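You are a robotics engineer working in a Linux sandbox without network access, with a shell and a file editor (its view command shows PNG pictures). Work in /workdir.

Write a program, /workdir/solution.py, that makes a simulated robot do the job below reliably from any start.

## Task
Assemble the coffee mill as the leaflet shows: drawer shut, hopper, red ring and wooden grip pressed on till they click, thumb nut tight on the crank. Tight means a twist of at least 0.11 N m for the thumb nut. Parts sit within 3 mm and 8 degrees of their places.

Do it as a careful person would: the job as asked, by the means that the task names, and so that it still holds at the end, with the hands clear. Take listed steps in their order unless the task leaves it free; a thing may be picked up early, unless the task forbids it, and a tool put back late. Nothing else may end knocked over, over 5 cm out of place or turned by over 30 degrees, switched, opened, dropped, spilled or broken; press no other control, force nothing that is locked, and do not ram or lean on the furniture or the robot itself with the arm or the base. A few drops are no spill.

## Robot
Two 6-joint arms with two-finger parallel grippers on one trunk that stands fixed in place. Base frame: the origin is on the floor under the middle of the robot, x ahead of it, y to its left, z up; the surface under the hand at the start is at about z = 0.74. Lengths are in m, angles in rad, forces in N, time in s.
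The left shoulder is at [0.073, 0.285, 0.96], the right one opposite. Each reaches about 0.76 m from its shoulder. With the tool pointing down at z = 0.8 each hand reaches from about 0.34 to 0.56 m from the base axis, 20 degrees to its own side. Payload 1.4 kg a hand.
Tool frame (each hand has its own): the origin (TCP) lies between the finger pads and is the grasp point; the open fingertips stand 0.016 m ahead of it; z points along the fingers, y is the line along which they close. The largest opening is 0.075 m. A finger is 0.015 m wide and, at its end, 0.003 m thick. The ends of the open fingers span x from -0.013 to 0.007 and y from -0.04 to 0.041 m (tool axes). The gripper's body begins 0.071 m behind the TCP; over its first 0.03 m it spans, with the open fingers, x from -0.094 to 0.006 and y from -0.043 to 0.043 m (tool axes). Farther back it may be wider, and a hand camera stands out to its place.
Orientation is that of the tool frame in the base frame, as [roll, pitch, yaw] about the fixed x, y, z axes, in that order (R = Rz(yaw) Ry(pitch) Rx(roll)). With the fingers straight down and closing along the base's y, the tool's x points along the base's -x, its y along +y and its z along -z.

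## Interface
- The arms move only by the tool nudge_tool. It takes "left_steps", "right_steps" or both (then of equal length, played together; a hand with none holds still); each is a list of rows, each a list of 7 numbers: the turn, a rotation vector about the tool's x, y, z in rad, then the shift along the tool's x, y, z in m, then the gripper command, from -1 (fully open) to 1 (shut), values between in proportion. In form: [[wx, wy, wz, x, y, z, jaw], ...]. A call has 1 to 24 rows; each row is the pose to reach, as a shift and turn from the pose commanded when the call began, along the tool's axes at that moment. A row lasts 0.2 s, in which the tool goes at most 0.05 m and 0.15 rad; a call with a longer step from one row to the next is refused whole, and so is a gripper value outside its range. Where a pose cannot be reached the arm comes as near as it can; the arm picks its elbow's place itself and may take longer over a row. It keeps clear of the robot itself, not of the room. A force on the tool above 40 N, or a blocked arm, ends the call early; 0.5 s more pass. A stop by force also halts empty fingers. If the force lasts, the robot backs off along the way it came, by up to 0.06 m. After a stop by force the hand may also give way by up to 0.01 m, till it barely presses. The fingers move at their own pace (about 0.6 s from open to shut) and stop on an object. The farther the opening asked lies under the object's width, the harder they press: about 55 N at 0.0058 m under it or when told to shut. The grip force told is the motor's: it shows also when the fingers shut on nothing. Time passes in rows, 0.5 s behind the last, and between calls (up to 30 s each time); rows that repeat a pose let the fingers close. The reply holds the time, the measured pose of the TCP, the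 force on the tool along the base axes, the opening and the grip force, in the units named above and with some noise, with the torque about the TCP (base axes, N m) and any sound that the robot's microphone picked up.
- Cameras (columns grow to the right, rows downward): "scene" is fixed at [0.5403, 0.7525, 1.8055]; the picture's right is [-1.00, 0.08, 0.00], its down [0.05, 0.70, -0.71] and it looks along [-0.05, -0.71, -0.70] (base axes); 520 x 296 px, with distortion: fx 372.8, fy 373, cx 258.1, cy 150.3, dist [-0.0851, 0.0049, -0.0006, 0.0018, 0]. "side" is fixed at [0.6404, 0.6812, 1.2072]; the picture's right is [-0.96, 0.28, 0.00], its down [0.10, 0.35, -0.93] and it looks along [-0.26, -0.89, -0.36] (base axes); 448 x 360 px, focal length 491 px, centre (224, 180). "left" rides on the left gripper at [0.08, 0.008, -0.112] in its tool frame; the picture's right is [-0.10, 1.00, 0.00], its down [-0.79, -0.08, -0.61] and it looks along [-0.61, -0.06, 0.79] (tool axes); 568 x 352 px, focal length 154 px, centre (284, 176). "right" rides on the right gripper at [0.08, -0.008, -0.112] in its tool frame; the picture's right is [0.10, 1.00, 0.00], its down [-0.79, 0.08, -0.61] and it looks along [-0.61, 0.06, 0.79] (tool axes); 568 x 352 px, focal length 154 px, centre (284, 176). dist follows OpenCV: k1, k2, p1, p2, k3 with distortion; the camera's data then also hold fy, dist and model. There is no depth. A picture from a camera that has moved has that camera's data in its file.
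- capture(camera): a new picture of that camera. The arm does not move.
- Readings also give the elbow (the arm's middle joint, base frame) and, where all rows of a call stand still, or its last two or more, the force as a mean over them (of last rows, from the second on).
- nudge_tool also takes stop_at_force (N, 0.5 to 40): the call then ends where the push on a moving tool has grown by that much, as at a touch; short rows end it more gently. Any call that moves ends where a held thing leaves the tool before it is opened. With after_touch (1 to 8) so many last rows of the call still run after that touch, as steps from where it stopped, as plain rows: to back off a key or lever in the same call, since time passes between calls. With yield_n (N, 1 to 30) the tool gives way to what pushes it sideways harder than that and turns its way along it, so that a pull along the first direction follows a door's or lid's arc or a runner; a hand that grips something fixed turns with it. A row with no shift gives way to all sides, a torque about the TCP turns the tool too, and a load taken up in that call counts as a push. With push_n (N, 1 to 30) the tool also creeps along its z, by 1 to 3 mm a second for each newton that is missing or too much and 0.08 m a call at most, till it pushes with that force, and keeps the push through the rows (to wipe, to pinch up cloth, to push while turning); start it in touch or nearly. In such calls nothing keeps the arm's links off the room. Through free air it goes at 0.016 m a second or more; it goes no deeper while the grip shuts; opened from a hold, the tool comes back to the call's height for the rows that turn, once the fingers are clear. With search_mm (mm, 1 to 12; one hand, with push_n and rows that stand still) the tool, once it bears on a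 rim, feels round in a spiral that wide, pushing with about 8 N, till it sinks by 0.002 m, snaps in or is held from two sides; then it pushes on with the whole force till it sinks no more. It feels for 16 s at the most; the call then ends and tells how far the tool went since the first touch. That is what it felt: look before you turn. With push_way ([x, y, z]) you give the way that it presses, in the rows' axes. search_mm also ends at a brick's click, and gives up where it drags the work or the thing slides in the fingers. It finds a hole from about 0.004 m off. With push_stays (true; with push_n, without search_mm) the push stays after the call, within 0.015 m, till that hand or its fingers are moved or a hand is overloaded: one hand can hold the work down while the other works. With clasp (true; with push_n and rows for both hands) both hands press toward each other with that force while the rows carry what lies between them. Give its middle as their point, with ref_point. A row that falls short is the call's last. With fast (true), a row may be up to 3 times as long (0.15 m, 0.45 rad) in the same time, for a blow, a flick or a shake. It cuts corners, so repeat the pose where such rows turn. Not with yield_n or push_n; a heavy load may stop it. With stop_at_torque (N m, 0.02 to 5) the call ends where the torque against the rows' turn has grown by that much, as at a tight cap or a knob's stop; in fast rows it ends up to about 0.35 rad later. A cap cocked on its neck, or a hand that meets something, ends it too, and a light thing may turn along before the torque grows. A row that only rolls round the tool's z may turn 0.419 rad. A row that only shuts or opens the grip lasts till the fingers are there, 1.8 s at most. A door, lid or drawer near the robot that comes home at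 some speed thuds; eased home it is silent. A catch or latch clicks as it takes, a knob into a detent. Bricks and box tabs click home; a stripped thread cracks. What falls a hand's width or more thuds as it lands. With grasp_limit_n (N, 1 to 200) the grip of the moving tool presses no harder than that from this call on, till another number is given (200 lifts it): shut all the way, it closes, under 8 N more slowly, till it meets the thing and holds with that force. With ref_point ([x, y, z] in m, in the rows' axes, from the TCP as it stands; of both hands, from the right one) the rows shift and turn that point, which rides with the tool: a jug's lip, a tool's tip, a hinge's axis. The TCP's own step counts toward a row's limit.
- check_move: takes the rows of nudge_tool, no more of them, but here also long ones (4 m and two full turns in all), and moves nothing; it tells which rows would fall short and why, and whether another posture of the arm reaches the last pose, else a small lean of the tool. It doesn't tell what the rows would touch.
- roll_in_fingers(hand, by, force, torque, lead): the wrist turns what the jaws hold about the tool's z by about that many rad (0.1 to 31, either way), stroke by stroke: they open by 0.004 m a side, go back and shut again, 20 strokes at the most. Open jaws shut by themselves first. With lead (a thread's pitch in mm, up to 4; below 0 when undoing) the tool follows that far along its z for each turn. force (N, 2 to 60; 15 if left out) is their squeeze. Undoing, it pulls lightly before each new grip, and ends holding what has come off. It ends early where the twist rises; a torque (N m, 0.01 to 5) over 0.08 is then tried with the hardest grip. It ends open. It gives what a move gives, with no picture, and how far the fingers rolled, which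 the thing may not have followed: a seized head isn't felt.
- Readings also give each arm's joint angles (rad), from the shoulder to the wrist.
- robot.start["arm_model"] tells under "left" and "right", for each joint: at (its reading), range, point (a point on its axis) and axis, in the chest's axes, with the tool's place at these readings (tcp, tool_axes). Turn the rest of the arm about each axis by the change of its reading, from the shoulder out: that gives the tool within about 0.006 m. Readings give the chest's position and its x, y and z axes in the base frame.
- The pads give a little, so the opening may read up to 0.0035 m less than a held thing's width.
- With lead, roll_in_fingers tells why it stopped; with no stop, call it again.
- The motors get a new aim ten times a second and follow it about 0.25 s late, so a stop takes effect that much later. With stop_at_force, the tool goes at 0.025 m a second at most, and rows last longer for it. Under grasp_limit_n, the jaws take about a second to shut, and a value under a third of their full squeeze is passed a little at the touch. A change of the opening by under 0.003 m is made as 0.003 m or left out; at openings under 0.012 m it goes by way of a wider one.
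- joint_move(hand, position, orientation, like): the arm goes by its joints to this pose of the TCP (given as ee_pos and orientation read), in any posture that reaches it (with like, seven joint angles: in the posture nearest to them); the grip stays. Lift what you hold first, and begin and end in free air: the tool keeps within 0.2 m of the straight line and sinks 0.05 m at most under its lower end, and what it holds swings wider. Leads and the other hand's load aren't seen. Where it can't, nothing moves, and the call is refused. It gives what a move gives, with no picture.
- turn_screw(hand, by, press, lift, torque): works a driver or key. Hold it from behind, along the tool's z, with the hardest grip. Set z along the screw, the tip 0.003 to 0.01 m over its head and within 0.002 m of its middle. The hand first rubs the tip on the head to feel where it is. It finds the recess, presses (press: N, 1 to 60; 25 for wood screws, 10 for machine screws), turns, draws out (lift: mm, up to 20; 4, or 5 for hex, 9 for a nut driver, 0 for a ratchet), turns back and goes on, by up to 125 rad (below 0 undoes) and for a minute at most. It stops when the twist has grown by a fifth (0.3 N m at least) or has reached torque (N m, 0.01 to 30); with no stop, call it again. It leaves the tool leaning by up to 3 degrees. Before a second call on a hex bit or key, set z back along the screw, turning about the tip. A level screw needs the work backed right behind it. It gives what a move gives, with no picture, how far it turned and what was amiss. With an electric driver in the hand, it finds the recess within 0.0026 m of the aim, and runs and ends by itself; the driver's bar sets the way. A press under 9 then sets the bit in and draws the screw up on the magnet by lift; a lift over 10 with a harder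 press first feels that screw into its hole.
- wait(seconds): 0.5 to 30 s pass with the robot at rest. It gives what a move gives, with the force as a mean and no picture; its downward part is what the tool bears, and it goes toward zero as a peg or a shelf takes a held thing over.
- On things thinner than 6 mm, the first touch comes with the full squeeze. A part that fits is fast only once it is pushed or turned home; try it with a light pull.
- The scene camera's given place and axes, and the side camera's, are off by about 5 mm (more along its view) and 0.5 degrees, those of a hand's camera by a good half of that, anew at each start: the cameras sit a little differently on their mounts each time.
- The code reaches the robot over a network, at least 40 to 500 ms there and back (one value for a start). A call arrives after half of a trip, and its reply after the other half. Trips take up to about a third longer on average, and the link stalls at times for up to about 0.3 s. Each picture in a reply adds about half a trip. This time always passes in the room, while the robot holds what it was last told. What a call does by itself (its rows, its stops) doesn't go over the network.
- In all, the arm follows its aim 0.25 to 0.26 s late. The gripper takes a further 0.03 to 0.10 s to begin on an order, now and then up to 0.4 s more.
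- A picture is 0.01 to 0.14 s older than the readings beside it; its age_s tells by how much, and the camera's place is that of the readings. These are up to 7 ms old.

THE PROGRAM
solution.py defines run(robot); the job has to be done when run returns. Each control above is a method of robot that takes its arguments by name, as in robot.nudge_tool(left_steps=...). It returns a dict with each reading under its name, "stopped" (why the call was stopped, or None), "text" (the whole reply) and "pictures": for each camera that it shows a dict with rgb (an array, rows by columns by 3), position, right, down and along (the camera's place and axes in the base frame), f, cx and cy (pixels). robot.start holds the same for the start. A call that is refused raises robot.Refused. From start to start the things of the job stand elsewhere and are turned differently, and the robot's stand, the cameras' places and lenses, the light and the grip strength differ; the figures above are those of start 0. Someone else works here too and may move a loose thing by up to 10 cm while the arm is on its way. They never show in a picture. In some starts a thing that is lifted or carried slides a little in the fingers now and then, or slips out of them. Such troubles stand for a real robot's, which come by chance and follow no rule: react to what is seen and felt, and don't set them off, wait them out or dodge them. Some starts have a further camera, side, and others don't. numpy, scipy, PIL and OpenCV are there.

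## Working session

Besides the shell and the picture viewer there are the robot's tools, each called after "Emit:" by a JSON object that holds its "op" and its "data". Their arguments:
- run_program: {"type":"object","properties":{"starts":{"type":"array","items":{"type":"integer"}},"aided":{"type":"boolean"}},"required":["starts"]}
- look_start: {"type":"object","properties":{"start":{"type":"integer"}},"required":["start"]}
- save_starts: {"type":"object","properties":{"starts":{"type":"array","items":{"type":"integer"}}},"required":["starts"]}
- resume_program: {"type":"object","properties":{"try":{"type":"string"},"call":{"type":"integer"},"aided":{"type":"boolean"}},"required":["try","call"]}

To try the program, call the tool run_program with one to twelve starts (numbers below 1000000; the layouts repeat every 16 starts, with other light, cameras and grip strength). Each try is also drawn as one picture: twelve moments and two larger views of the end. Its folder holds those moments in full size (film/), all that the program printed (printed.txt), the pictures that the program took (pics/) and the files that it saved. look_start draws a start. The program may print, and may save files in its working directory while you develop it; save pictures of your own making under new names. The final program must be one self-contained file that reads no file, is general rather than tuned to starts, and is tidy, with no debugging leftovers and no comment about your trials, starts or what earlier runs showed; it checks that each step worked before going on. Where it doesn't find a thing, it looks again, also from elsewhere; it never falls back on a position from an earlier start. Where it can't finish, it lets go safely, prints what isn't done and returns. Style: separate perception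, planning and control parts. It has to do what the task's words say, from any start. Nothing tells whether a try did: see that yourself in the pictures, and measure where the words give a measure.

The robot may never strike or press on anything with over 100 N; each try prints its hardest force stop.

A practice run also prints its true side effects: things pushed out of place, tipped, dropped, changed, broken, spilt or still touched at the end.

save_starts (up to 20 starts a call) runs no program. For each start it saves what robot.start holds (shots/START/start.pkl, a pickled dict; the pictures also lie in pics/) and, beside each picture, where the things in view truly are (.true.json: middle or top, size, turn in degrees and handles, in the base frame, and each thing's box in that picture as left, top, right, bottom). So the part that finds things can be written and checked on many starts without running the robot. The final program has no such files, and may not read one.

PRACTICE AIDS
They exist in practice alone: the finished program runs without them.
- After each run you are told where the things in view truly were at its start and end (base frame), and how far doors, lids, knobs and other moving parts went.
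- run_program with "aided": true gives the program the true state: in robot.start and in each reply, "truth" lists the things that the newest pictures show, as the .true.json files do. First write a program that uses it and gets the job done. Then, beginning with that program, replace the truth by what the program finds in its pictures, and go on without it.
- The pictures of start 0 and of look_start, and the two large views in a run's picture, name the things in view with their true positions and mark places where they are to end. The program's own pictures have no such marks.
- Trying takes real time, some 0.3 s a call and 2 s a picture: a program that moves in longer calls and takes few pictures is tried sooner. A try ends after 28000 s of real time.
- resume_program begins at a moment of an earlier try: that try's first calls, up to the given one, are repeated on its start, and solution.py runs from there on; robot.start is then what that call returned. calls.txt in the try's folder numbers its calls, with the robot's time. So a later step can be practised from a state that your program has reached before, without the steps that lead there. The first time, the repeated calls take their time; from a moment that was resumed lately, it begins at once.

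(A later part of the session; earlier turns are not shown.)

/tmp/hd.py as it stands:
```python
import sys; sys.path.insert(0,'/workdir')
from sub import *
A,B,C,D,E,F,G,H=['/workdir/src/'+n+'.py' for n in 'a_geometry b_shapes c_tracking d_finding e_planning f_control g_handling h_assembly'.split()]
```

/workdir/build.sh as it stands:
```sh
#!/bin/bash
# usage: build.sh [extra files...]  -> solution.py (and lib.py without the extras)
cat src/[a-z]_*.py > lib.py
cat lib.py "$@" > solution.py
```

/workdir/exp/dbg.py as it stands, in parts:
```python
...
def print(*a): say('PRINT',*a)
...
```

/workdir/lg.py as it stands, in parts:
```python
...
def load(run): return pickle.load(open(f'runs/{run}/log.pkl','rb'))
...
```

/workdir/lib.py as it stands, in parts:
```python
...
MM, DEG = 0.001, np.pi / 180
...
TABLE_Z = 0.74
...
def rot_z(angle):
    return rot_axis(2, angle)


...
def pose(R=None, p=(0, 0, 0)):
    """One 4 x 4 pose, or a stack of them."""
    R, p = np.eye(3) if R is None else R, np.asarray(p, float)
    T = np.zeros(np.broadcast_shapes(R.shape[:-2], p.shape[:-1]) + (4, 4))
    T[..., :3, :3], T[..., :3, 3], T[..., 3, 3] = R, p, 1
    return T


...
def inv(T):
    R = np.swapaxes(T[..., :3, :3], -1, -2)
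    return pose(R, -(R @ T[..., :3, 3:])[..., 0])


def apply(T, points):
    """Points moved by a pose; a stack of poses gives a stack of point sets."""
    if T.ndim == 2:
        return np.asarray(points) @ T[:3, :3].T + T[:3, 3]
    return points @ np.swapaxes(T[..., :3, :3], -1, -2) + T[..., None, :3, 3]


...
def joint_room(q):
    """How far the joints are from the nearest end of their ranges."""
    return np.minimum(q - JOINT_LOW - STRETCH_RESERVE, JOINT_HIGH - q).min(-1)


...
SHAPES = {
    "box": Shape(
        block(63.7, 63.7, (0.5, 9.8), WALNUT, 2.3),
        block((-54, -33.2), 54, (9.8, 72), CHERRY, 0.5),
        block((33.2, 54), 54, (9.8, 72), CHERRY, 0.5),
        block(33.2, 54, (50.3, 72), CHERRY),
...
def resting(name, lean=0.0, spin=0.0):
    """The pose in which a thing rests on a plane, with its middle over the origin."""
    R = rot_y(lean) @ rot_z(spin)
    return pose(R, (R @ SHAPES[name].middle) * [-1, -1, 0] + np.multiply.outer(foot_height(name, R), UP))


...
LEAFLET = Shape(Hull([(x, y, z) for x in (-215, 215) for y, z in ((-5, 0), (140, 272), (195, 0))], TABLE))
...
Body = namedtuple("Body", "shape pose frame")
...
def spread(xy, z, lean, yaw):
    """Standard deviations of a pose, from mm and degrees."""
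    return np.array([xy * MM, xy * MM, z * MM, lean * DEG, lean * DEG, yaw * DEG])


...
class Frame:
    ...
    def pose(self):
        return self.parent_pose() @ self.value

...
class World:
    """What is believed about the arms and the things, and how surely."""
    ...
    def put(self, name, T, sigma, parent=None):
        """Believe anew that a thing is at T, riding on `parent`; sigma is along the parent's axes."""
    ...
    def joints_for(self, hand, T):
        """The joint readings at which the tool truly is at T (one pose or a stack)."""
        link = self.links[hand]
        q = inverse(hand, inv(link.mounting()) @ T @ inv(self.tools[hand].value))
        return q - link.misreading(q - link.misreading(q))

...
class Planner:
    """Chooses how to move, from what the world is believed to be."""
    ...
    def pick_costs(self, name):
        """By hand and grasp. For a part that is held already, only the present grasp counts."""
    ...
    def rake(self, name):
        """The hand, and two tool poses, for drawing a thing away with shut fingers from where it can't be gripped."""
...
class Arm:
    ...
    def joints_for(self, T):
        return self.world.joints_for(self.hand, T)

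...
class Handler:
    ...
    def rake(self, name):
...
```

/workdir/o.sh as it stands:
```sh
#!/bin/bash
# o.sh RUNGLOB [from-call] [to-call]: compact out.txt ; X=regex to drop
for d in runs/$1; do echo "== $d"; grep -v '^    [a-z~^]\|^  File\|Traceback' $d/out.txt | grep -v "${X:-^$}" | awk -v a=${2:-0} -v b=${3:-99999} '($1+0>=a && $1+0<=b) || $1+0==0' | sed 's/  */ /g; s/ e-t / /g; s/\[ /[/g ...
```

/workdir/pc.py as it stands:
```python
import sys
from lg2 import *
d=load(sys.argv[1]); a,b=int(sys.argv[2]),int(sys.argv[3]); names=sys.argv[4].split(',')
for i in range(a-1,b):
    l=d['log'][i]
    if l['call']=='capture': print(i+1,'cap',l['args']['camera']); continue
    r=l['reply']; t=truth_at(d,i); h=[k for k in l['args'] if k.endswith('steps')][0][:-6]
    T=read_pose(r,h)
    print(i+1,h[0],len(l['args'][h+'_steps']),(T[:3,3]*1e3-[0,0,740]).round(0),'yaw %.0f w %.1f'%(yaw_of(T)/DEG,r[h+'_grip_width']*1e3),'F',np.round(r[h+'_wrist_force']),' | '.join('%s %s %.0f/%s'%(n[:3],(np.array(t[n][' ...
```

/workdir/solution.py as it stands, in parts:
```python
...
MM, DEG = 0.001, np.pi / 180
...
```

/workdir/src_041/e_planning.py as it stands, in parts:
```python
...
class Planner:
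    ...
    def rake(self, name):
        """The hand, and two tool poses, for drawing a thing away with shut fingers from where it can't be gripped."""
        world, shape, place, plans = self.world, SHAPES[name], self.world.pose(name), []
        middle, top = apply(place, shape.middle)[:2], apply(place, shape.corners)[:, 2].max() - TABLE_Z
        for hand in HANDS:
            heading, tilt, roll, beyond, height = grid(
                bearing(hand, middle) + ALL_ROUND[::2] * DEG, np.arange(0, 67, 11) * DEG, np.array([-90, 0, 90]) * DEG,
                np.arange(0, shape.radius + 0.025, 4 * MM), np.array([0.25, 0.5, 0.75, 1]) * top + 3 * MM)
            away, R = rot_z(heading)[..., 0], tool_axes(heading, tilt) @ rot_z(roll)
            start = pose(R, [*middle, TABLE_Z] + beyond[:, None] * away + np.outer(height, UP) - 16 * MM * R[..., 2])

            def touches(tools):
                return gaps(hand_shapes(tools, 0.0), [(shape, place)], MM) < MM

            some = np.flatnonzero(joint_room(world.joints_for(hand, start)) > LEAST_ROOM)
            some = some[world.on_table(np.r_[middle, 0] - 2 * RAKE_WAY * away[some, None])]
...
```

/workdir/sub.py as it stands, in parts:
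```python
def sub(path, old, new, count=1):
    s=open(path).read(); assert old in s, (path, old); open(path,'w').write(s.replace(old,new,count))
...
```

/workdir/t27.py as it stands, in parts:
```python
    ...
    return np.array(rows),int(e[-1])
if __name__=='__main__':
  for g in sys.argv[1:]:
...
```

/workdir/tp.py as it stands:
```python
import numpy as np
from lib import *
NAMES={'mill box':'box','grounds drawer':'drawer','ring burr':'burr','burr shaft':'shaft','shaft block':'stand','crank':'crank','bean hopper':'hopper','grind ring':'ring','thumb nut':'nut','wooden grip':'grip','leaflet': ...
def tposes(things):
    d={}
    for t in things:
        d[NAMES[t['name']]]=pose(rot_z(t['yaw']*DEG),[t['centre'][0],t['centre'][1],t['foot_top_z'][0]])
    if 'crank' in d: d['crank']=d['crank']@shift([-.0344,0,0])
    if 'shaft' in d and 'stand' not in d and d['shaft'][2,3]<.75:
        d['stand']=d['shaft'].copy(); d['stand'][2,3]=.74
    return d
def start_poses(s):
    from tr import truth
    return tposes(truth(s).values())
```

View /workdir/runs/041_start55/film.png

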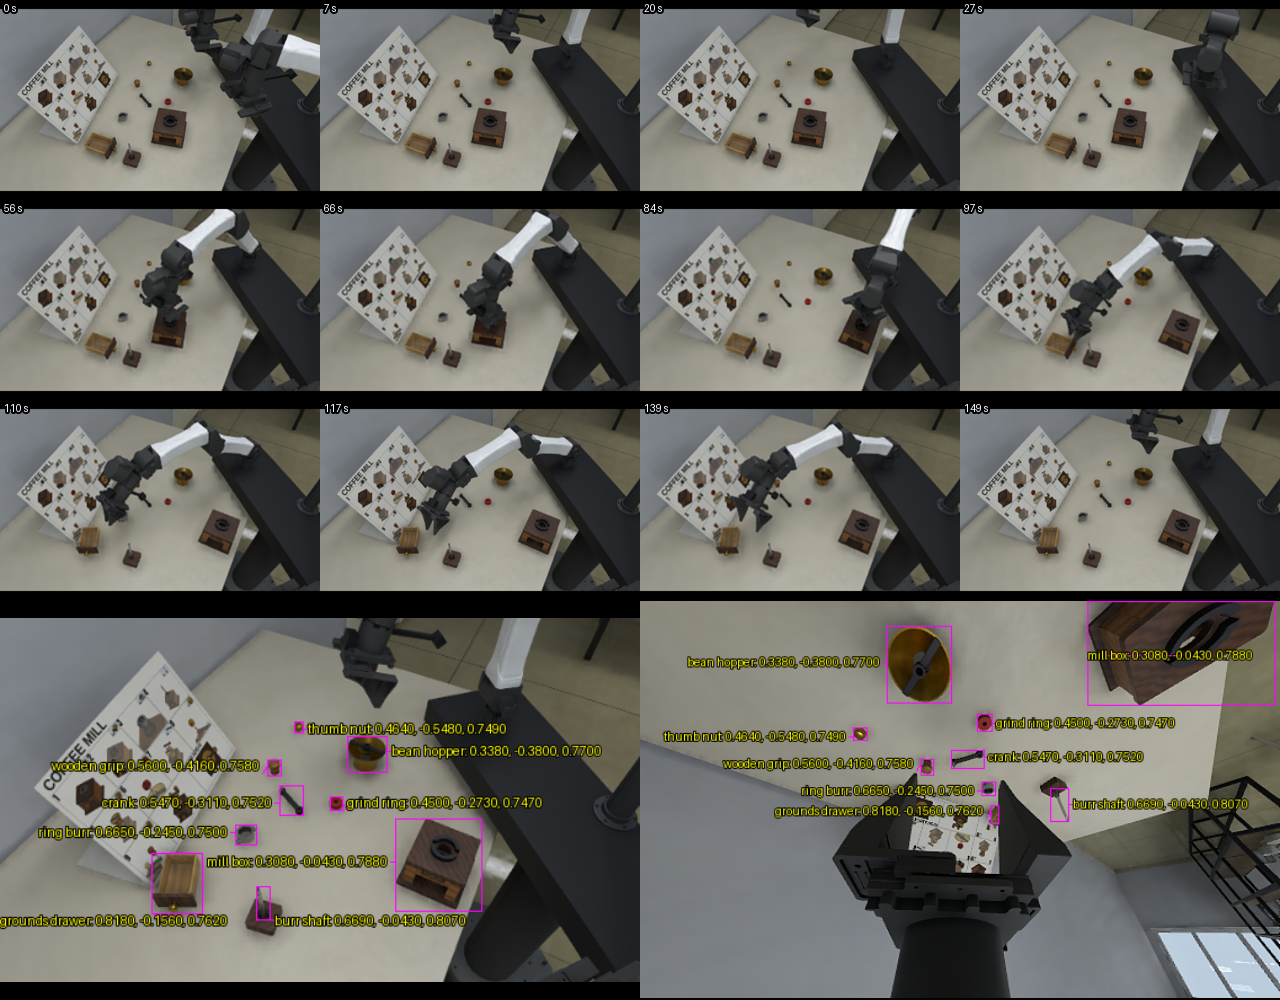

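```bash
cd /workdir && for d in runs/*_start7 runs/*_start23 runs/*_start39; do [ -f $d/out.txt ] && { echo == $d; grep -A3 "PICK drawer" $d/out.txt | sed 's/  */ /g' | cut -c1-130 | head -8; }; done; ls runs/041_start55/pics/*.png | tail -9 | xargs -n1 basename | tr '\n' ' '; python - <<'E'
import cv2,glob,numpy as np
fs=sorted(glob.glob('/workdir/runs/041_start55/pics/*_right.png'))[-4:]
print(fs)
ims=[cv2.resize(cv2.imread(f)[60:260,160:410],None,fx=2,fy=2,interpolation=cv2.INTER_CUBIC) for f in fs]
cv2.imwrite('/workdir/v/a.png',np.vstack([np.hstack(ims[:2]),np.hstack(ims[2:])]))
E
```

```text
== runs/020_start7
 49 PICK drawer right cost 5.2 tilt 48 width 8 from [ 767.8 -120.6] goal [540. 89.7 740. ] yaw 180
 60 PRINT Setback with the drawer: the fingers didn't get the drawer
 63 PICK drawer right cost 5.3 tilt 48 width 8 from [ 766.1 -122.5] goal [480. 119.7 740. ] yaw 180
 72 PRINT Setback with the drawer: the fingers didn't get the drawer
 75 PICK drawer right cost 5.2 tilt 48 width 8 from [ 766.6 -123. ] goal [540. 89.7 740. ] yaw 180
 78 look right drawer 0.23
 78 PRINT Setback with the drawer: not where it was: drawer
 84 find drawer lean 0 0.84 4 drawer e-t [-2.2 4.5 0.7] yaw -1 tilt 0/0 foot 0
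== runs/021_start7
 50 PICK drawer right cost 5.4 tilt 52 width 8 from [ 767.7 -121.2] goal [540. 89.7 740. ] yaw 180
 61 PRINT Setback in trying to shut the drawer: the fingers didn't get the drawer
 64 PICK drawer right cost 5.7 tilt 54 width 8 from [ 766.4 -121.8] goal [480. 119.7 740. ] yaw 180
 67 look right drawer 0.16
 70 find 0.82 col 0.71 4 drawer e-t [-1.1 4.3 0.6] yaw 0 tilt 0/0 foot 0
 70 PRINT Setback in trying to shut the drawer: the drawer isn't where it was
 72 PICK drawer right cost 5.5 tilt 54 width 8 from [ 766.9 -163. ] goal [540. 89.7 740. ] yaw 180
 85 lifted w 7.0 drawer e-t [-3.6 2.8 0.8] yaw 0 tilt 1/0 foot 37
== runs/019_start23
== runs/038_start23
 54 PICK drawer right cost 5.4 tilt 52 width 8 from [ 764.3 -121.6] goal [540. 89.7 740. ] yaw 180
 65 PRINT Setback in trying to shut the drawer: the fingers didn't get the drawer
 68 PICK drawer right cost 6.1 tilt 54 width 8 from [ 763.3 -122.3] goal [540.3 59.9 740. ] yaw -120
 71 look right drawer 0.16
 74 find 0.85 col 0.71 4 drawer e-t [-4.6 2.9 0.7] yaw -1 tilt 0/0 foot 0
 74 PRINT Setback in trying to shut the drawer: the drawer isn't where it was
 76 PICK drawer right cost 5.6 tilt 57 width 8 from [ 763.3 -180.4] goal [540. 89.7 740. ] yaw 180
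 79 look right stand 0.38 shaft 0.18
046_right.png 048_right.png 056_right.png 060_right.png 064_right.png 076_right.png 077_left.png 078_scene.png 079_side.png ['/workdir/runs/041_start55/pics/056_right.png', '/workdir/runs/041_start55/pics/060_right.png', '/workdir/runs/041_start55/pics/064_right.png', '/workdir/runs/041_start55/pics/076_right.png']
```

View /workdir/v/a.png

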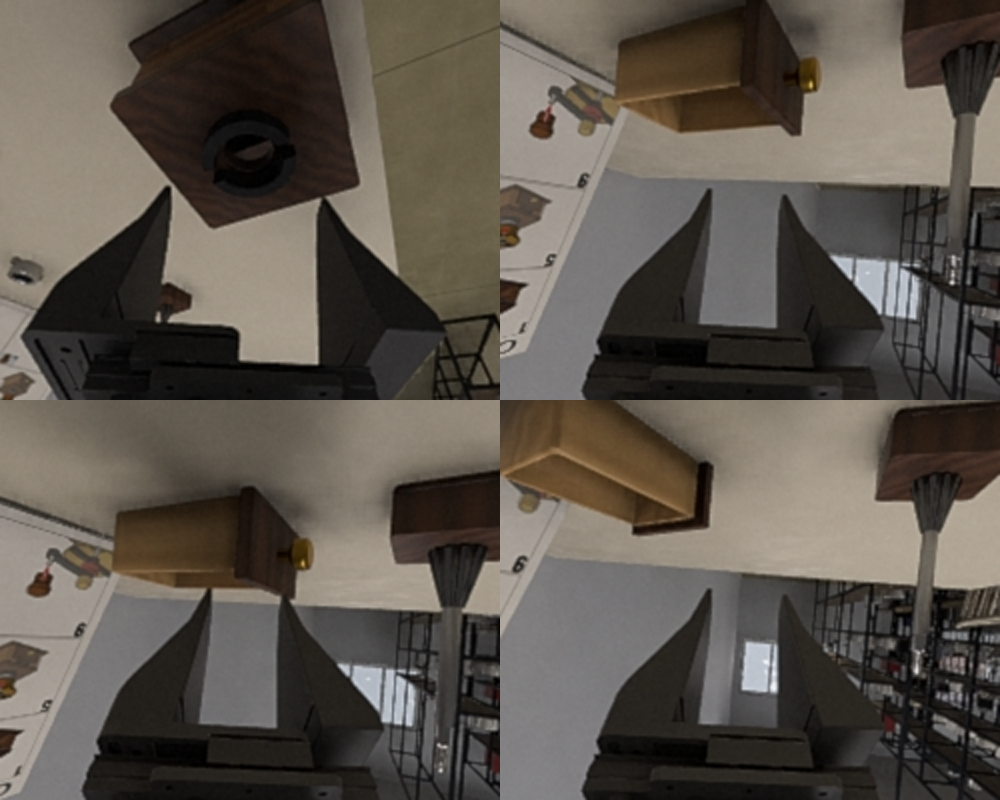

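```bash
cd /workdir && grep -h "PICK drawer" runs/02[1-9]*/out.txt runs/0[34]*/out.txt | sed 's/  */ /g' | awk '{print $10}' | sort | uniq -c; grep -l "PICK drawer.*width 8 " runs/*/out.txt; cat > t38.py <<'E'
import pickle,sys,time,numpy as np
from lib import *
from tp import start_poses
np.set_printoptions(precision=0,suppress=True)
def world_of(n):
    w=World(pickle.load(open(f'shots/{n}/start.pkl','rb')))
    for nm,T in start_poses(n).items():
        if nm in SHAPES: w.put(nm,T,spread(1,1,1,1))
    try:
        d=pickle.load(open(f'v/world{n+16}.pkl','rb')); w.table=d['table']; w.fixtures=[Body(LEAFLET,T,None) for T in d['fix']]
    except Exception: pass
    return w
def show(p,w,name):
    c=p.pick_costs(name); h=min(c,key=lambda h:c[h].min()); g=p.grasps[name]; k=c[h].argmin(); o='grasp %.1f w%.0f'%(c[h].min(),g.width[k]*1e3)
    try:
        hand,a,b=p.rake(name); l=inv(w.pose(name))@a
        o+=' | rake %s tilt %.0f roll %.0f tip %s way %s room %.2f'%(hand,np.degrees(np.arccos(-a[2,2])),np.degrees(np.arcsin(a[2,1])),apply(l,[0,0,.016])*1e3,(b-a)[:2,3]*1e3,joint_room(w.joints_for(hand,a)))
    except NoWay as e: o+=' | '+str(e)
    return o
def at(name,x,y,yaw): return pose(rot_z(yaw*DEG),[x,y,TABLE_Z])@resting(name)
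if __name__=='__main__':
    w=world_of(7); p=Planner(w); w.put('box',at('box',.308,-.043,135),spread(1,1,1,1))
    for x,y,yaw in [(.769,-.125,-127),(.818,-.156,164),(.767,-.165,-127),(.764,-.183,-127)]+[(.76,-.125,a) for a in range(0,360,30)]:
        w.put('drawer',at('drawer',x,y,yaw),spread(1,1,1,1)); t=time.time(); print(x,y,yaw,show(p,w,'drawer'),'%.1fs'%(time.time()-t))
E
python t38.py
```

```text
    124 12
     12 4
      7 8
runs/020_start7/out.txt
runs/021_start7/out.txt
runs/038_start23/out.txt
0.769 -0.125 -127 grasp 2.3 w8 | the drawer is out of reach 0.2s
0.818 -0.156 164 grasp inf w12 | the drawer is out of reach 0.1s
0.767 -0.165 -127 grasp 2.3 w8 | rake right tilt 55 roll -55 tip [-3.  2. 37.] way [-69. -13.] room 0.23 0.2s
0.764 -0.183 -127 grasp 2.3 w8 | rake right tilt 55 roll -55 tip [-6.  5. 37.] way [-69. -11.] room 0.26 0.2s
0.76 -0.125 0 grasp 2.3 w8 | rake right tilt 55 roll 55 tip [-0. -0. 37.] way [-68. -17.] room 0.26 0.2s
0.76 -0.125 30 grasp 2.5 w8 | rake right tilt 66 roll -66 tip [ 8.  2. 37.] way [-50. -49.] room 0.22 0.2s
0.76 -0.125 60 grasp inf w12 | rake right tilt 66 roll -66 tip [23. -7. 37.] way [-50. -49.] room 0.22 0.2s
0.76 -0.125 90 grasp inf w12 | rake right tilt 66 roll 66 tip [ 2. -8. 37.] way [-68. -17.] room 0.39 0.2s
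0.76 -0.125 120 grasp inf w12 | rake right tilt 55 roll 55 tip [ 0. -0. 26.] way [-68. -17.] room 0.25 0.2s
0.76 -0.125 150 grasp inf w12 | rake right tilt 66 roll 66 tip [-3. -3. 37.] way [-68. -17.] room 0.44 0.2s
0.76 -0.125 180 grasp 2.6 w8 | rake right tilt 66 roll 66 tip [-4. -1. 37.] way [-68. -17.] room 0.44 0.2s
0.76 -0.125 210 grasp 2.4 w8 | rake right tilt 66 roll -66 tip [-8. -2. 37.] way [-50. -49.] room 0.22 0.2s
0.76 -0.125 240 grasp 2.3 w8 | the drawer is out of reach 0.2s
0.76 -0.125 270 grasp inf w12 | rake right tilt 55 roll 55 tip [-1.  4. 37.] way [-68. -17.] room 0.20 0.2s
0.76 -0.125 300 grasp inf w12 | rake right tilt 55 roll 55 tip [-0. -0. 37.] way [-68. -17.] room 0.26 0.2s
0.76 -0.125 330 grasp 2.3 w8 | rake right tilt 55 roll 55 tip [ 6.  5. 37.] way [-68. -17.] room 0.14 0.2s
```

```bash
cd /workdir && grep -n "def rake" -A36 src/e_planning.py | sed -n 1,12p && python - <<'E'
from hd import *
sub(E,'np.arange(0, shape.radius + 0.025, 4 * MM), np.array([0.25, 0.5, 0.75, 1]) * top + 3 * MM)',
      'np.arange(-shape.radius, shape.radius + 0.025, 4 * MM), np.linspace(0.25, 1, 7) * top + 3 * MM)')
E
./build.sh; cp v/final_041.py solution.py; python t38.py
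```

```text
248:    def rake(self, name):
249-        """The hand, and two tool poses, for drawing a thing away with shut fingers from where it can't be gripped."""
250-        world, shape, place, plans = self.world, SHAPES[name], self.world.pose(name), []
251-        middle, top = apply(place, shape.middle)[:2], apply(place, shape.corners)[:, 2].max() - TABLE_Z
252-        for hand in HANDS:
253-            heading, tilt, roll, beyond, height = grid(
254-                bearing(hand, middle) + ALL_ROUND[::2] * DEG, np.arange(0, 67, 11) * DEG, np.array([-90, 0, 90]) * DEG,
255-                np.arange(0, shape.radius + 0.025, 4 * MM), np.array([0.25, 0.5, 0.75, 1]) * top + 3 * MM)
256-            away, R = rot_z(heading)[..., 0], tool_axes(heading, tilt) @ rot_z(roll)
257-            start = pose(R, [*middle, TABLE_Z] + beyond[:, None] * away + np.outer(height, UP) - 16 * MM * R[..., 2])
258-
259-            def touches(tools):
0.769 -0.125 -127 grasp 2.3 w8 | rake right tilt 66 roll -66 tip [-8.  1. 43.] way [-50. -49.] room 0.22 0.7s
0.818 -0.156 164 grasp inf w12 | rake right tilt 66 roll 66 tip [22. 11. 43.] way [-69. -13.] room 0.18 0.5s
0.767 -0.165 -127 grasp 2.3 w8 | rake right tilt 55 roll 55 tip [ 9. -8. 37.] way [-69. -13.] room 0.42 0.8s
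0.764 -0.183 -127 grasp 2.3 w8 | rake right tilt 66 roll 66 tip [-8. 26. 43.] way [-66.  25.] room 0.23 0.8s
0.76 -0.125 0 grasp 2.3 w8 | rake right tilt 66 roll -66 tip [ 6.  5. 43.] way [-50. -49.] room 0.22 0.7s
0.76 -0.125 30 grasp 2.5 w8 | rake right tilt 66 roll -66 tip [-12.  -3.  43.] way [-50. -49.] room 0.21 0.8s
0.76 -0.125 60 grasp inf w12 | rake right tilt 66 roll -66 tip [-16.   4.  43.] way [-50. -49.] room 0.21 0.8s
0.76 -0.125 90 grasp inf w12 | rake right tilt 44 roll 44 tip [-7. 27. 31.] way [-68. -17.] room 0.22 0.8s
0.76 -0.125 120 grasp inf w12 | rake right tilt 55 roll 55 tip [ 0. -0. 26.] way [-68. -17.] room 0.25 0.9s
0.76 -0.125 150 grasp inf w12 | rake right tilt 55 roll 55 tip [ 0. -0. 31.] way [-68. -17.] room 0.25 0.8s
0.76 -0.125 180 grasp 2.6 w8 | rake right tilt 55 roll 55 tip [-4. -1. 31.] way [-68. -17.] room 0.20 0.9s
0.76 -0.125 210 grasp 2.4 w8 | rake right tilt 66 roll -66 tip [-27.  -7.  43.] way [-50. -49.] room 0.19 0.8s
0.76 -0.125 240 grasp 2.3 w8 | rake right tilt 66 roll -66 tip [-8.  2. 43.] way [-50. -49.] room 0.22 0.8s
0.76 -0.125 270 grasp inf w12 | rake right tilt 44 roll 44 tip [ 12. -47.  31.] way [-68. -17.] room 0.46 0.9s
0.76 -0.125 300 grasp inf w12 | rake right tilt 55 roll 55 tip [ 1.  3. 37.] way [-68. -17.] room 0.20 0.9s
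0.76 -0.125 330 grasp 2.3 w8 | rake right tilt 44 roll 44 tip [-20. -20.  43.] way [-68. -17.] room 0.22 0.9s
```

```bash
cd /workdir && printf '\nSTOP_AT="fit the burr"\nhook(Planner,"rake",after=lambda s,r,n: say("RAKE",r[0],"tilt %%.0f"%%np.degrees(np.arccos(-r[1][2,2])),apply(inv(s.world.pose(n))@r[1],[0,0,.016])*1e3,versus(n)))\nhook(Handler,"rake",after=lambda s,r,n: say("raked",Spy.truth[n]["centre"],Spy.truth[n]["yaw"]))\n' > exp/x9.py && ./build.sh exp/dbg.py exp/x9.py
```

```text
(no output)
```

Emit:
{"op": "run_program", "data": {"starts": [55,23], "aided": true}}

```text
start 55: the program ran to its end; ended at 448 s after 229 calls; force stops 0; side effects: none; picture: runs/042_start55/film.png
truly, at the start (base frame, m): mill box middle [0.494, -0.118, 0.788], turned 152.0 degrees; grounds drawer middle [0.769, -0.125, 0.762], turned -127.0 degrees; ring burr middle [0.665, -0.245, 0.75], turned 32.0 degrees; burr shaft middle [0.669, -0.043, 0.807], turned -124.0 degrees; crank middle [0.547, -0.311, 0.752], turned -71.0 degrees; bean hopper middle [0.338, -0.38, 0.77], turned 135.0 degrees; grind ring middle [0.45, -0.273, 0.747], turned 33.0 degrees; thumb nut middle [0.464, -0.548, 0.749], turned -58.0 degrees; wooden grip middle [0.56, -0.416, 0.758], turned -158.0 degrees
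truly, at the end (base frame, m): mill box middle [0.328, -0.021, 0.788], turned 133.0 degrees; grounds drawer middle [0.343, -0.007, 0.772], turned 133.0 degrees; ring burr middle [0.657, -0.251, 0.75], turned 35.0 degrees; burr shaft middle [0.616, -0.016, 0.762], turned -115.0 degrees; crank middle [0.547, -0.311, 0.752], turned -71.0 degrees; bean hopper middle [0.338, -0.38, 0.77], turned 135.0 degrees; grind ring middle [0.45, -0.273, 0.747], turned 33.0 degrees; thumb nut middle [0.464, -0.548, 0.749], turned -58.0 degrees; wooden grip middle [0.56, -0.416, 0.758], turned -158.0 degrees; shaft block middle [0.669, -0.043, 0.751], turned -124.0 degrees

start 23: the program ran to its end; ended at 160 s after 79 calls; force stops 0; side effects: none; picture: runs/042_start23/film.png
truly, at the start (base frame, m): mill box middle [0.494, -0.117, 0.788], turned 152.0 degrees; grounds drawer middle [0.769, -0.125, 0.762], turned -127.0 degrees; ring burr middle [0.665, -0.245, 0.75], turned 32.0 degrees; burr shaft middle [0.669, -0.043, 0.807], turned -124.0 degrees; crank middle [0.547, -0.311, 0.752], turned -71.0 degrees; bean hopper middle [0.338, -0.38, 0.77], turned 135.0 degrees; grind ring middle [0.45, -0.273, 0.747], turned 33.0 degrees; thumb nut middle [0.464, -0.548, 0.749], turned -58.0 degrees; wooden grip middle [0.56, -0.415, 0.758], turned -158.0 degrees
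truly, at the end (base frame, m): mill box middle [0.331, -0.026, 0.788], turned 135.0 degrees; grounds drawer middle [0.828, -0.113, 0.762], turned -172.0 degrees; ring burr middle [0.665, -0.245, 0.75], turned 32.0 degrees; burr shaft middle [0.669, -0.043, 0.807], turned -124.0 degrees; crank middle [0.547, -0.311, 0.752], turned -71.0 degrees; bean hopper middle [0.338, -0.38, 0.77], turned 135.0 degrees; grind ring middle [0.45, -0.273, 0.747], turned 33.0 degrees; thumb nut middle [0.464, -0.548, 0.749], turned -58.0 degrees; wooden grip middle [0.56, -0.415, 0.758], turned -158.0 degrees
```

```bash
cd /workdir && cp v/final_041.py solution.py; W=150 ./o.sh 042_start23 48 90 | head -24; python pc.py 042_start23 54 70 drawer | cut -c1-120; W=140 ./o.sh 042_start55 48 200 | grep -v aligned | head -50
```

```text
== runs/042_start23
 48 PICK drawer right cost 5.4 tilt 52 width 8 from [764.5 -121.3] goal [540. 89.7 740.] yaw 180
 58 Setback in trying to shut the drawer: the fingers didn't get the drawer
 61 PICK drawer right cost 6.1 tilt 54 width 8 from [762.7 -121.6] goal [540.3 59.9 740.] yaw -120
 64 look right drawer 0.14
 67 find 0.88 col 0.81 4 drawer [-4.8 3.1 0.8] yaw -1 tilt 0/0 foot 0
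 67 Setback in trying to shut the drawer: the drawer isn't where it was
 69 Setback in trying to shut the drawer: the drawer is out of reach
 70 Setback in trying to shut the drawer: the drawer is out of reach
 71 Setback in trying to shut the drawer: the drawer is out of reach
 72 Setback in trying to shut the drawer: the drawer is out of reach
 73 Setback in trying to shut the drawer: the drawer is out of reach
 74 Setback in trying to shut the drawer: the drawer is out of reach
 75 Setback in trying to shut the drawer: the drawer is out of reach
 76 Setback in trying to shut the drawer: the drawer is out of reach
 77 Setback in trying to shut the drawer: the drawer is out of reach
 78 Setback in trying to shut the drawer: the drawer is out of reach
 79 Not done: shut the drawer, fit the burr, fit the shaft, fit the hopper, fit the ring, fit the crank, tighten the nut, put the grip on, press the g
 79 VERDICT dr -413,-290,0/53/0 bu -391,-81,0/77/0 sh -251,-227,5/11/0 ho -255,245,0/0/0 ri -259,91,0/0/0 cr -354,49,0/154/0 nu -463,275,0/0/0 gr -437
 79 wall 134 cpu 51
54 cap right
55 r 15 [ 711. -126.   65.] yaw -150 w 34.2 F [-2. -1.  1.] dra [ 769. -125.   22.] -127/0
56 r 15 [ 712. -127.   66.] yaw -150 w 34.2 F [1. 0. 0.] dra [ 769. -125.   22.] -127/0
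57 r 15 [ 712. -126.   64.] yaw -150 w 34.2 F [ 0. -0.  0.] dra [ 769. -125.   22.] -127/0
58 r 2 [ 712. -126.   64.] yaw -150 w 0.0 F [-0.  0.  0.] dra [ 828. -113.   22.] -172/0
59 r 2 [ 712. -126.   64.] yaw -150 w 19.9 F [0. 1. 1.] dra [ 828. -113.   22.] -172/0
60 r 14 [ 711. -126.  173.] yaw -150 w 19.9 F [-2. -1. -1.] dra [ 828. -113.   22.] -172/0
61 r 2 [ 713. -124.  189.] yaw -149 w 75.0 F [-1.  0.  0.] dra [ 828. -113.   22.] -172/0
62 r 2 [ 713. -125.  188.] yaw -149 w 33.8 F [-2. -2. -0.] dra [ 828. -113.   22.] -172/0
63 r 4 [ 715. -125.  112.] yaw -134 w 33.8 F [2. 1. 1.] dra [ 828. -113.   22.] -172/0
64 cap right
65 cap left
66 cap scene
67 cap side
68 r 6 [ 715. -125.  148.] yaw -134 w 33.8 F [-0.  0. -2.] dra [ 828. -113.   22.] -172/0
69 r 2 [ 715. -125.  155.] yaw -134 w 75.0 F [ 2. -0.  1.] dra [ 828. -113.   22.] -172/0
70 r 1 [ 714. -125.  154.] yaw -134 w 75.0 F [-1. -1.  0.] dra [ 828. -113.   22.] -172/0
== runs/042_start55
 48 find 0.90 col 0.86 4 box [-5.8 -4.8 0.1] yaw 0 tilt 0/0 foot 0
 48 PICK box left cost 0.5 tilt 12 width 55 from [360.2 -35.8] goal [320. -25. 740.] yaw 135
 61 lifted w 53.0 box [-5.4 -4.8 -0.] yaw 0 tilt 2/0 foot 35
 70 PICK drawer right cost 5.4 tilt 52 width 8 from [764.9 -130.2] goal [540. 89.7 740.] yaw 180
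 82 Setback in trying to shut the drawer: the fingers didn't get the drawer
 85 PICK drawer right cost 5.8 tilt 54 width 8 from [763.1 -130.9] goal [540.3 59.9 740.] yaw -120
 88 look right drawer 0.07
 91 find 0.89 col 0.81 4 drawer [-4.8 -5.2 0.8] yaw -0 tilt 0/0 foot 0
 91 Setback in trying to shut the drawer: the drawer isn't where it was
 93 RAKE right tilt 66 [19.8 3.3 42.7] drawer [-4.8 -5.2 0.8] yaw -0 tilt 0/0 foot 0
 96 look right right 0.36
101 raked [0.751, -0.171, 0.762] 147.0
101 Setback in trying to shut the drawer: no grasp for the drawer where it was
109 find 0.93 col 0.88 4 drawer [-4.9 -4.7 0.8] yaw -0 tilt 0/0 foot 0
109 PICK drawer right cost 6.2 tilt 60 width 8 from [745.9 -175.9] goal [540. 89.7 740.] yaw 180
112 look right shaft 0.13
115 look right shaft 0.22
117 Setback in trying to shut the drawer: the fingers didn't get the drawer
120 PICK drawer right cost 8.1 tilt 60 width 8 from [744.9 -175.8] goal [540. 89.7 740.] yaw 180
123 look right drawer 0.24 shaft 0.07
126 find 0.87 col 0.81 4 drawer [-4.7 -4.4 0.8] yaw 1 tilt 0/0 foot 0
126 Setback in trying to shut the drawer: the drawer isn't where it was
128 RAKE right tilt 66 [15.1 5.4 42.7] drawer [-4.7 -4.4 0.8] yaw 1 tilt 0/0 foot 0
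131 look right right 0.38
134 raked [0.752, -0.169, 0.762] 136.0
134 Setback in trying to shut the drawer: no grasp for the drawer where it was
142 find 0.94 col 0.89 4 drawer [-4.5 -4.2 0.7] yaw 0 tilt 0/0 foot 0
142 RAKE right tilt 44 [7.1 9.6 25.7] drawer [-4.5 -4.2 0.7] yaw 0 tilt 0/0 foot 0
145 look right right 0.44
149 raked [0.7, -0.169, 0.762] 139.0
149 Setback in trying to shut the drawer: no grasp for the drawer where it was
156 find 0.88 col 0.81 4 drawer [-5.1 -5. 0.7] yaw -0 tilt 0/0 foot 0
156 PICK drawer right cost 1.9 tilt 46 width 4 from [694.7 -174.3] goal [510. 119.7 740.] yaw 180
159 look right shaft 0.33
162 look right burr 0.42 shaft 0.40
169 look right shaft 0.37
169 lifted w 3.2 drawer [-5.5 -4.9 1.3] yaw 0 tilt 1/1 foot 34
172 look right right 0.38
180 PICK drawer left cost 0.0 tilt 12 width 12 from [511.9 120.5] goal [416.4 68.9 751.] yaw 135
184 look left shaft 0.34
187 look left shaft 0.38
195 look left shaft 0.26
195 lifted w 11.3 drawer [-5.8 -3.4 1.1] yaw 0 tilt 1/0 foot 37
 ~~~~^^^^^
 ~~~~~~~^^^^^^^^^^^^^^^^^^^^^^^^^^^^^^
 ^^^^^^^^^^^^^^^^^^^^^^
<run_path>.Abort: stop at
```

```bash
cd /workdir; python pc.py 042_start55 94 103 drawer,shaft | cut -c1-130;  python pc.py 042_start55 110 112 drawer,shaft | cut -c1-130; python pc.py 042_start55 143 150 drawer,burr | cut -c1-130; sed -n 248,281p src/e_planning.py
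```

```text
94 r 2 [ 715. -127.  148.] yaw -135 w 0.0 F [-0. -0. -1.] dra [ 811. -192.   22.] 148/0 | sha [669. -43.  67.] -124/0
95 r 24 [ 775. -175.  103.] yaw 69 w 0.0 F [-5. -1.  1.] dra [ 811. -192.   22.] 148/0 | sha [669. -43.  67.] -124/0
96 cap right
97 r 12 [ 773. -173.   54.] yaw 69 w 0.0 F [-7. -2.  3.] dra [ 811. -192.   22.] 148/0 | sha [669. -43.  67.] -124/0
98 r 15 [ 774. -174.   54.] yaw 69 w 0.0 F [-2.  0.  1.] dra [ 811. -192.   22.] 148/0 | sha [669. -43.  67.] -124/0
99 r 15 [ 773. -171.   55.] yaw 69 w 0.0 F [-5. -1.  1.] dra [ 811. -192.   22.] 148/0 | sha [669. -43.  67.] -124/0
100 r 18 [ 709. -148.   55.] yaw 69 w 0.0 F [2. 0. 0.] dra [ 751. -171.   22.] 147/0 | sha [616. -16.  23.] -115/107
101 r 6 [ 708. -148.   95.] yaw 69 w 0.0 F [ 3.  1. -1.] dra [ 751. -171.   22.] 147/0 | sha [616. -16.  22.] -115/109
102 r 2 [ 708. -148.   94.] yaw 69 w 20.0 F [ 4.  0. -2.] dra [ 751. -171.   22.] 147/0 | sha [616. -16.  22.] -115/109
103 r 6 [ 674. -135.  107.] yaw 69 w 20.0 F [ 2.  0. -1.] dra [ 751. -171.   22.] 147/0 | sha [616. -16.  22.] -115/109
110 r 2 [ 675. -135.  214.] yaw 69 w 34.1 F [ 1. -0. -0.] dra [ 751. -171.   22.] 147/0 | sha [616. -16.  22.] -115/109
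111 r 17 [ 732. -113.  112.] yaw 180 w 34.1 F [-4. -1.  1.] dra [ 751. -171.   22.] 147/0 | sha [616. -16.  22.] -115/109
112 cap right
143 r 2 [ 674. -134.  213.] yaw 69 w 0.0 F [ 0. -0. -1.] dra [ 752. -169.   22.] 136/0 | bur [ 665. -245.   10.] 32/0
144 r 7 [ 730. -166.   92.] yaw 102 w 0.0 F [-6. -0.  1.] dra [ 752. -169.   22.] 136/0 | bur [ 665. -245.   10.] 32/0
145 cap right
146 r 13 [ 725. -169.   42.] yaw 103 w 0.0 F [-2. -0.  2.] dra [ 752. -169.   22.] 136/0 | bur [ 665. -245.   10.] 32/0
147 r 15 [ 727. -169.   44.] yaw 102 w 0.0 F [-3.  0. -1.] dra [ 752. -169.   22.] 136/0 | bur [ 665. -245.   10.] 32/0
148 r 18 [ 660. -181.   45.] yaw 103 w 0.0 F [3. 1. 0.] dra [ 700. -169.   22.] 139/0 | bur [ 660. -249.   10.] 34/0
149 r 5 [ 656. -180.   78.] yaw 103 w 0.0 F [ 1.  1. -2.] dra [ 700. -169.   22.] 139/0 | bur [ 660. -249.   10.] 34/0
150 r 2 [ 657. -179.   80.] yaw 103 w 20.0 F [ 0. -0. -1.] dra [ 700. -169.   22.] 139/0 | bur [ 660. -249.   10.] 34/0
    def rake(self, name):
        """The hand, and two tool poses, for drawing a thing away with shut fingers from where it can't be gripped."""
        world, shape, place, plans = self.world, SHAPES[name], self.world.pose(name), []
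        middle, top = apply(place, shape.middle)[:2], apply(place, shape.corners)[:, 2].max() - TABLE_Z
        for hand in HANDS:
            heading, tilt, roll, beyond, height = grid(
                bearing(hand, middle) + ALL_ROUND[::2] * DEG, np.arange(0, 67, 11) * DEG, np.array([-90, 0, 90]) * DEG,
                np.arange(-shape.radius, shape.radius + 0.025, 4 * MM), np.linspace(0.25, 1, 7) * top + 3 * MM)
            away, R = rot_z(heading)[..., 0], tool_axes(heading, tilt) @ rot_z(roll)
            start = pose(R, [*middle, TABLE_Z] + beyond[:, None] * away + np.outer(height, UP) - 16 * MM * R[..., 2])

            def touches(tools):
                return gaps(hand_shapes(tools, 0.0), [(shape, place)], MM) < MM

            some = np.flatnonzero(joint_room(world.joints_for(hand, start)) > LEAST_ROOM)
            some = some[world.on_table(np.r_[middle, 0] - 2 * RAKE_WAY * away[some, None])]
            some = some[~(touches(start[some]) | touches(raised(start[some], LIFT / 2)))]
            some = some[touches(shift(-6 * MM * away[some] - 2 * MM * UP) @ start[some])]
            drawn = shift(-RAKE_WAY * away[some])
            hindered = gaps([(shape, shift(-part * RAKE_WAY * away[some]) @ place) for part in (0.3, 0.6, 1)],
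                            world.thing_bodies([name]), 20 * MM).clip(0)
            cost = (height[some] / top + 0.3 * tilt[some] ** 2 - 100 * hindered
                    + 10 * np.abs(norm((drawn @ place)[:, :2, 3] - ARM_BASE[hand][:2]) - 0.38))
            best = cost.argsort()[:200]
            start, end = start[some[best]], drawn[best] @ start[some[best]]
            if len(best):
                cost = cost[best] + self.ease(hand, [raised(start, LIFT), start, end, raised(end, LIFT)], 0.0, [name])
                plans.append((cost.min(), hand, start[cost.argmin()], end[cost.argmin()]))
        if not any(np.isfinite(plan[0]) for plan in plans):
            raise NoWay("the %s is out of reach" % name)
        return min(plans, key=lambda plan: plan[0])[1:]

    def site(self):
        """Where to stand the box so that both hands reach it from above, and what lies in the way there."""
```

```bash
cd /workdir && ls && cat build.sh && cat hd.py && wc -l src/* solution.py && cmp solution.py v/final_041.py && diff -r src src_041
```

```text
armfit.py
ba.py
ba2.py
build.sh
c.py
d4.sh
dry.py
dry2.py
dry3.py
dry4.py
dry5.py
dryall.sh
ed.py
exp
fingerfit.py
hd.py
l.sh
lg.py
lg2.py
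lib.py
log.pkl
mk.sh
mkres.py
modelfit.py
mont.py
n.sh
o.sh
old
out.txt
par.json
pc.py
pics
runs
s.sh
sh1.sh
shape.json
shapes.tpl
shots
solution.py
src
src_027
src_036
src_040
src_041
src_v1
start0
sub.py
t1.py
t10.py
t11.py
t12.py
t13.py
t14.py
t15.py
t16.py
t17.py
t18.py
t19.py
t2.py
t20.py
t21.py
t22.py
t23.py
t24.py
t25.py
t26.py
t27.py
t3.py
t30.py
t31.py
t32.py
t33.py
t34.py
t35.py
t36.py
t37.py
t38.py
t4.py
t5.py
t6.py
t7.py
t8.py
t9.py
top.py
tp.py
tr.py
v
wrap.py
#!/bin/bash
# usage: build.sh [extra files...]  -> solution.py (and lib.py without the extras)
cat src/[a-z]_*.py > lib.py
cat lib.py "$@" > solution.py
import sys; sys.path.insert(0,'/workdir')
from sub import *
A,B,C,D,E,F,G,H=['/workdir/src/'+n+'.py' for n in 'a_geometry b_shapes c_tracking d_finding e_planning f_control g_handling h_assembly'.split()]
   383 src/a_geometry.py
   120 src/b_shapes.py
   476 src/c_tracking.py
   412 src/d_finding.py
   412 src/e_planning.py
   130 src/f_control.py
   340 src/g_handling.py
   504 src/h_assembly.py
  2777 solution.py
  5554 total
diff -r src/e_planning.py src_041/e_planning.py
255c255
<                 np.arange(-shape.radius, shape.radius + 0.025, 4 * MM), np.linspace(0.25, 1, 7) * top + 3 * MM)
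---
>                 np.arange(0, shape.radius + 0.025, 4 * MM), np.array([0.25, 0.5, 0.75, 1]) * top + 3 * MM)
```

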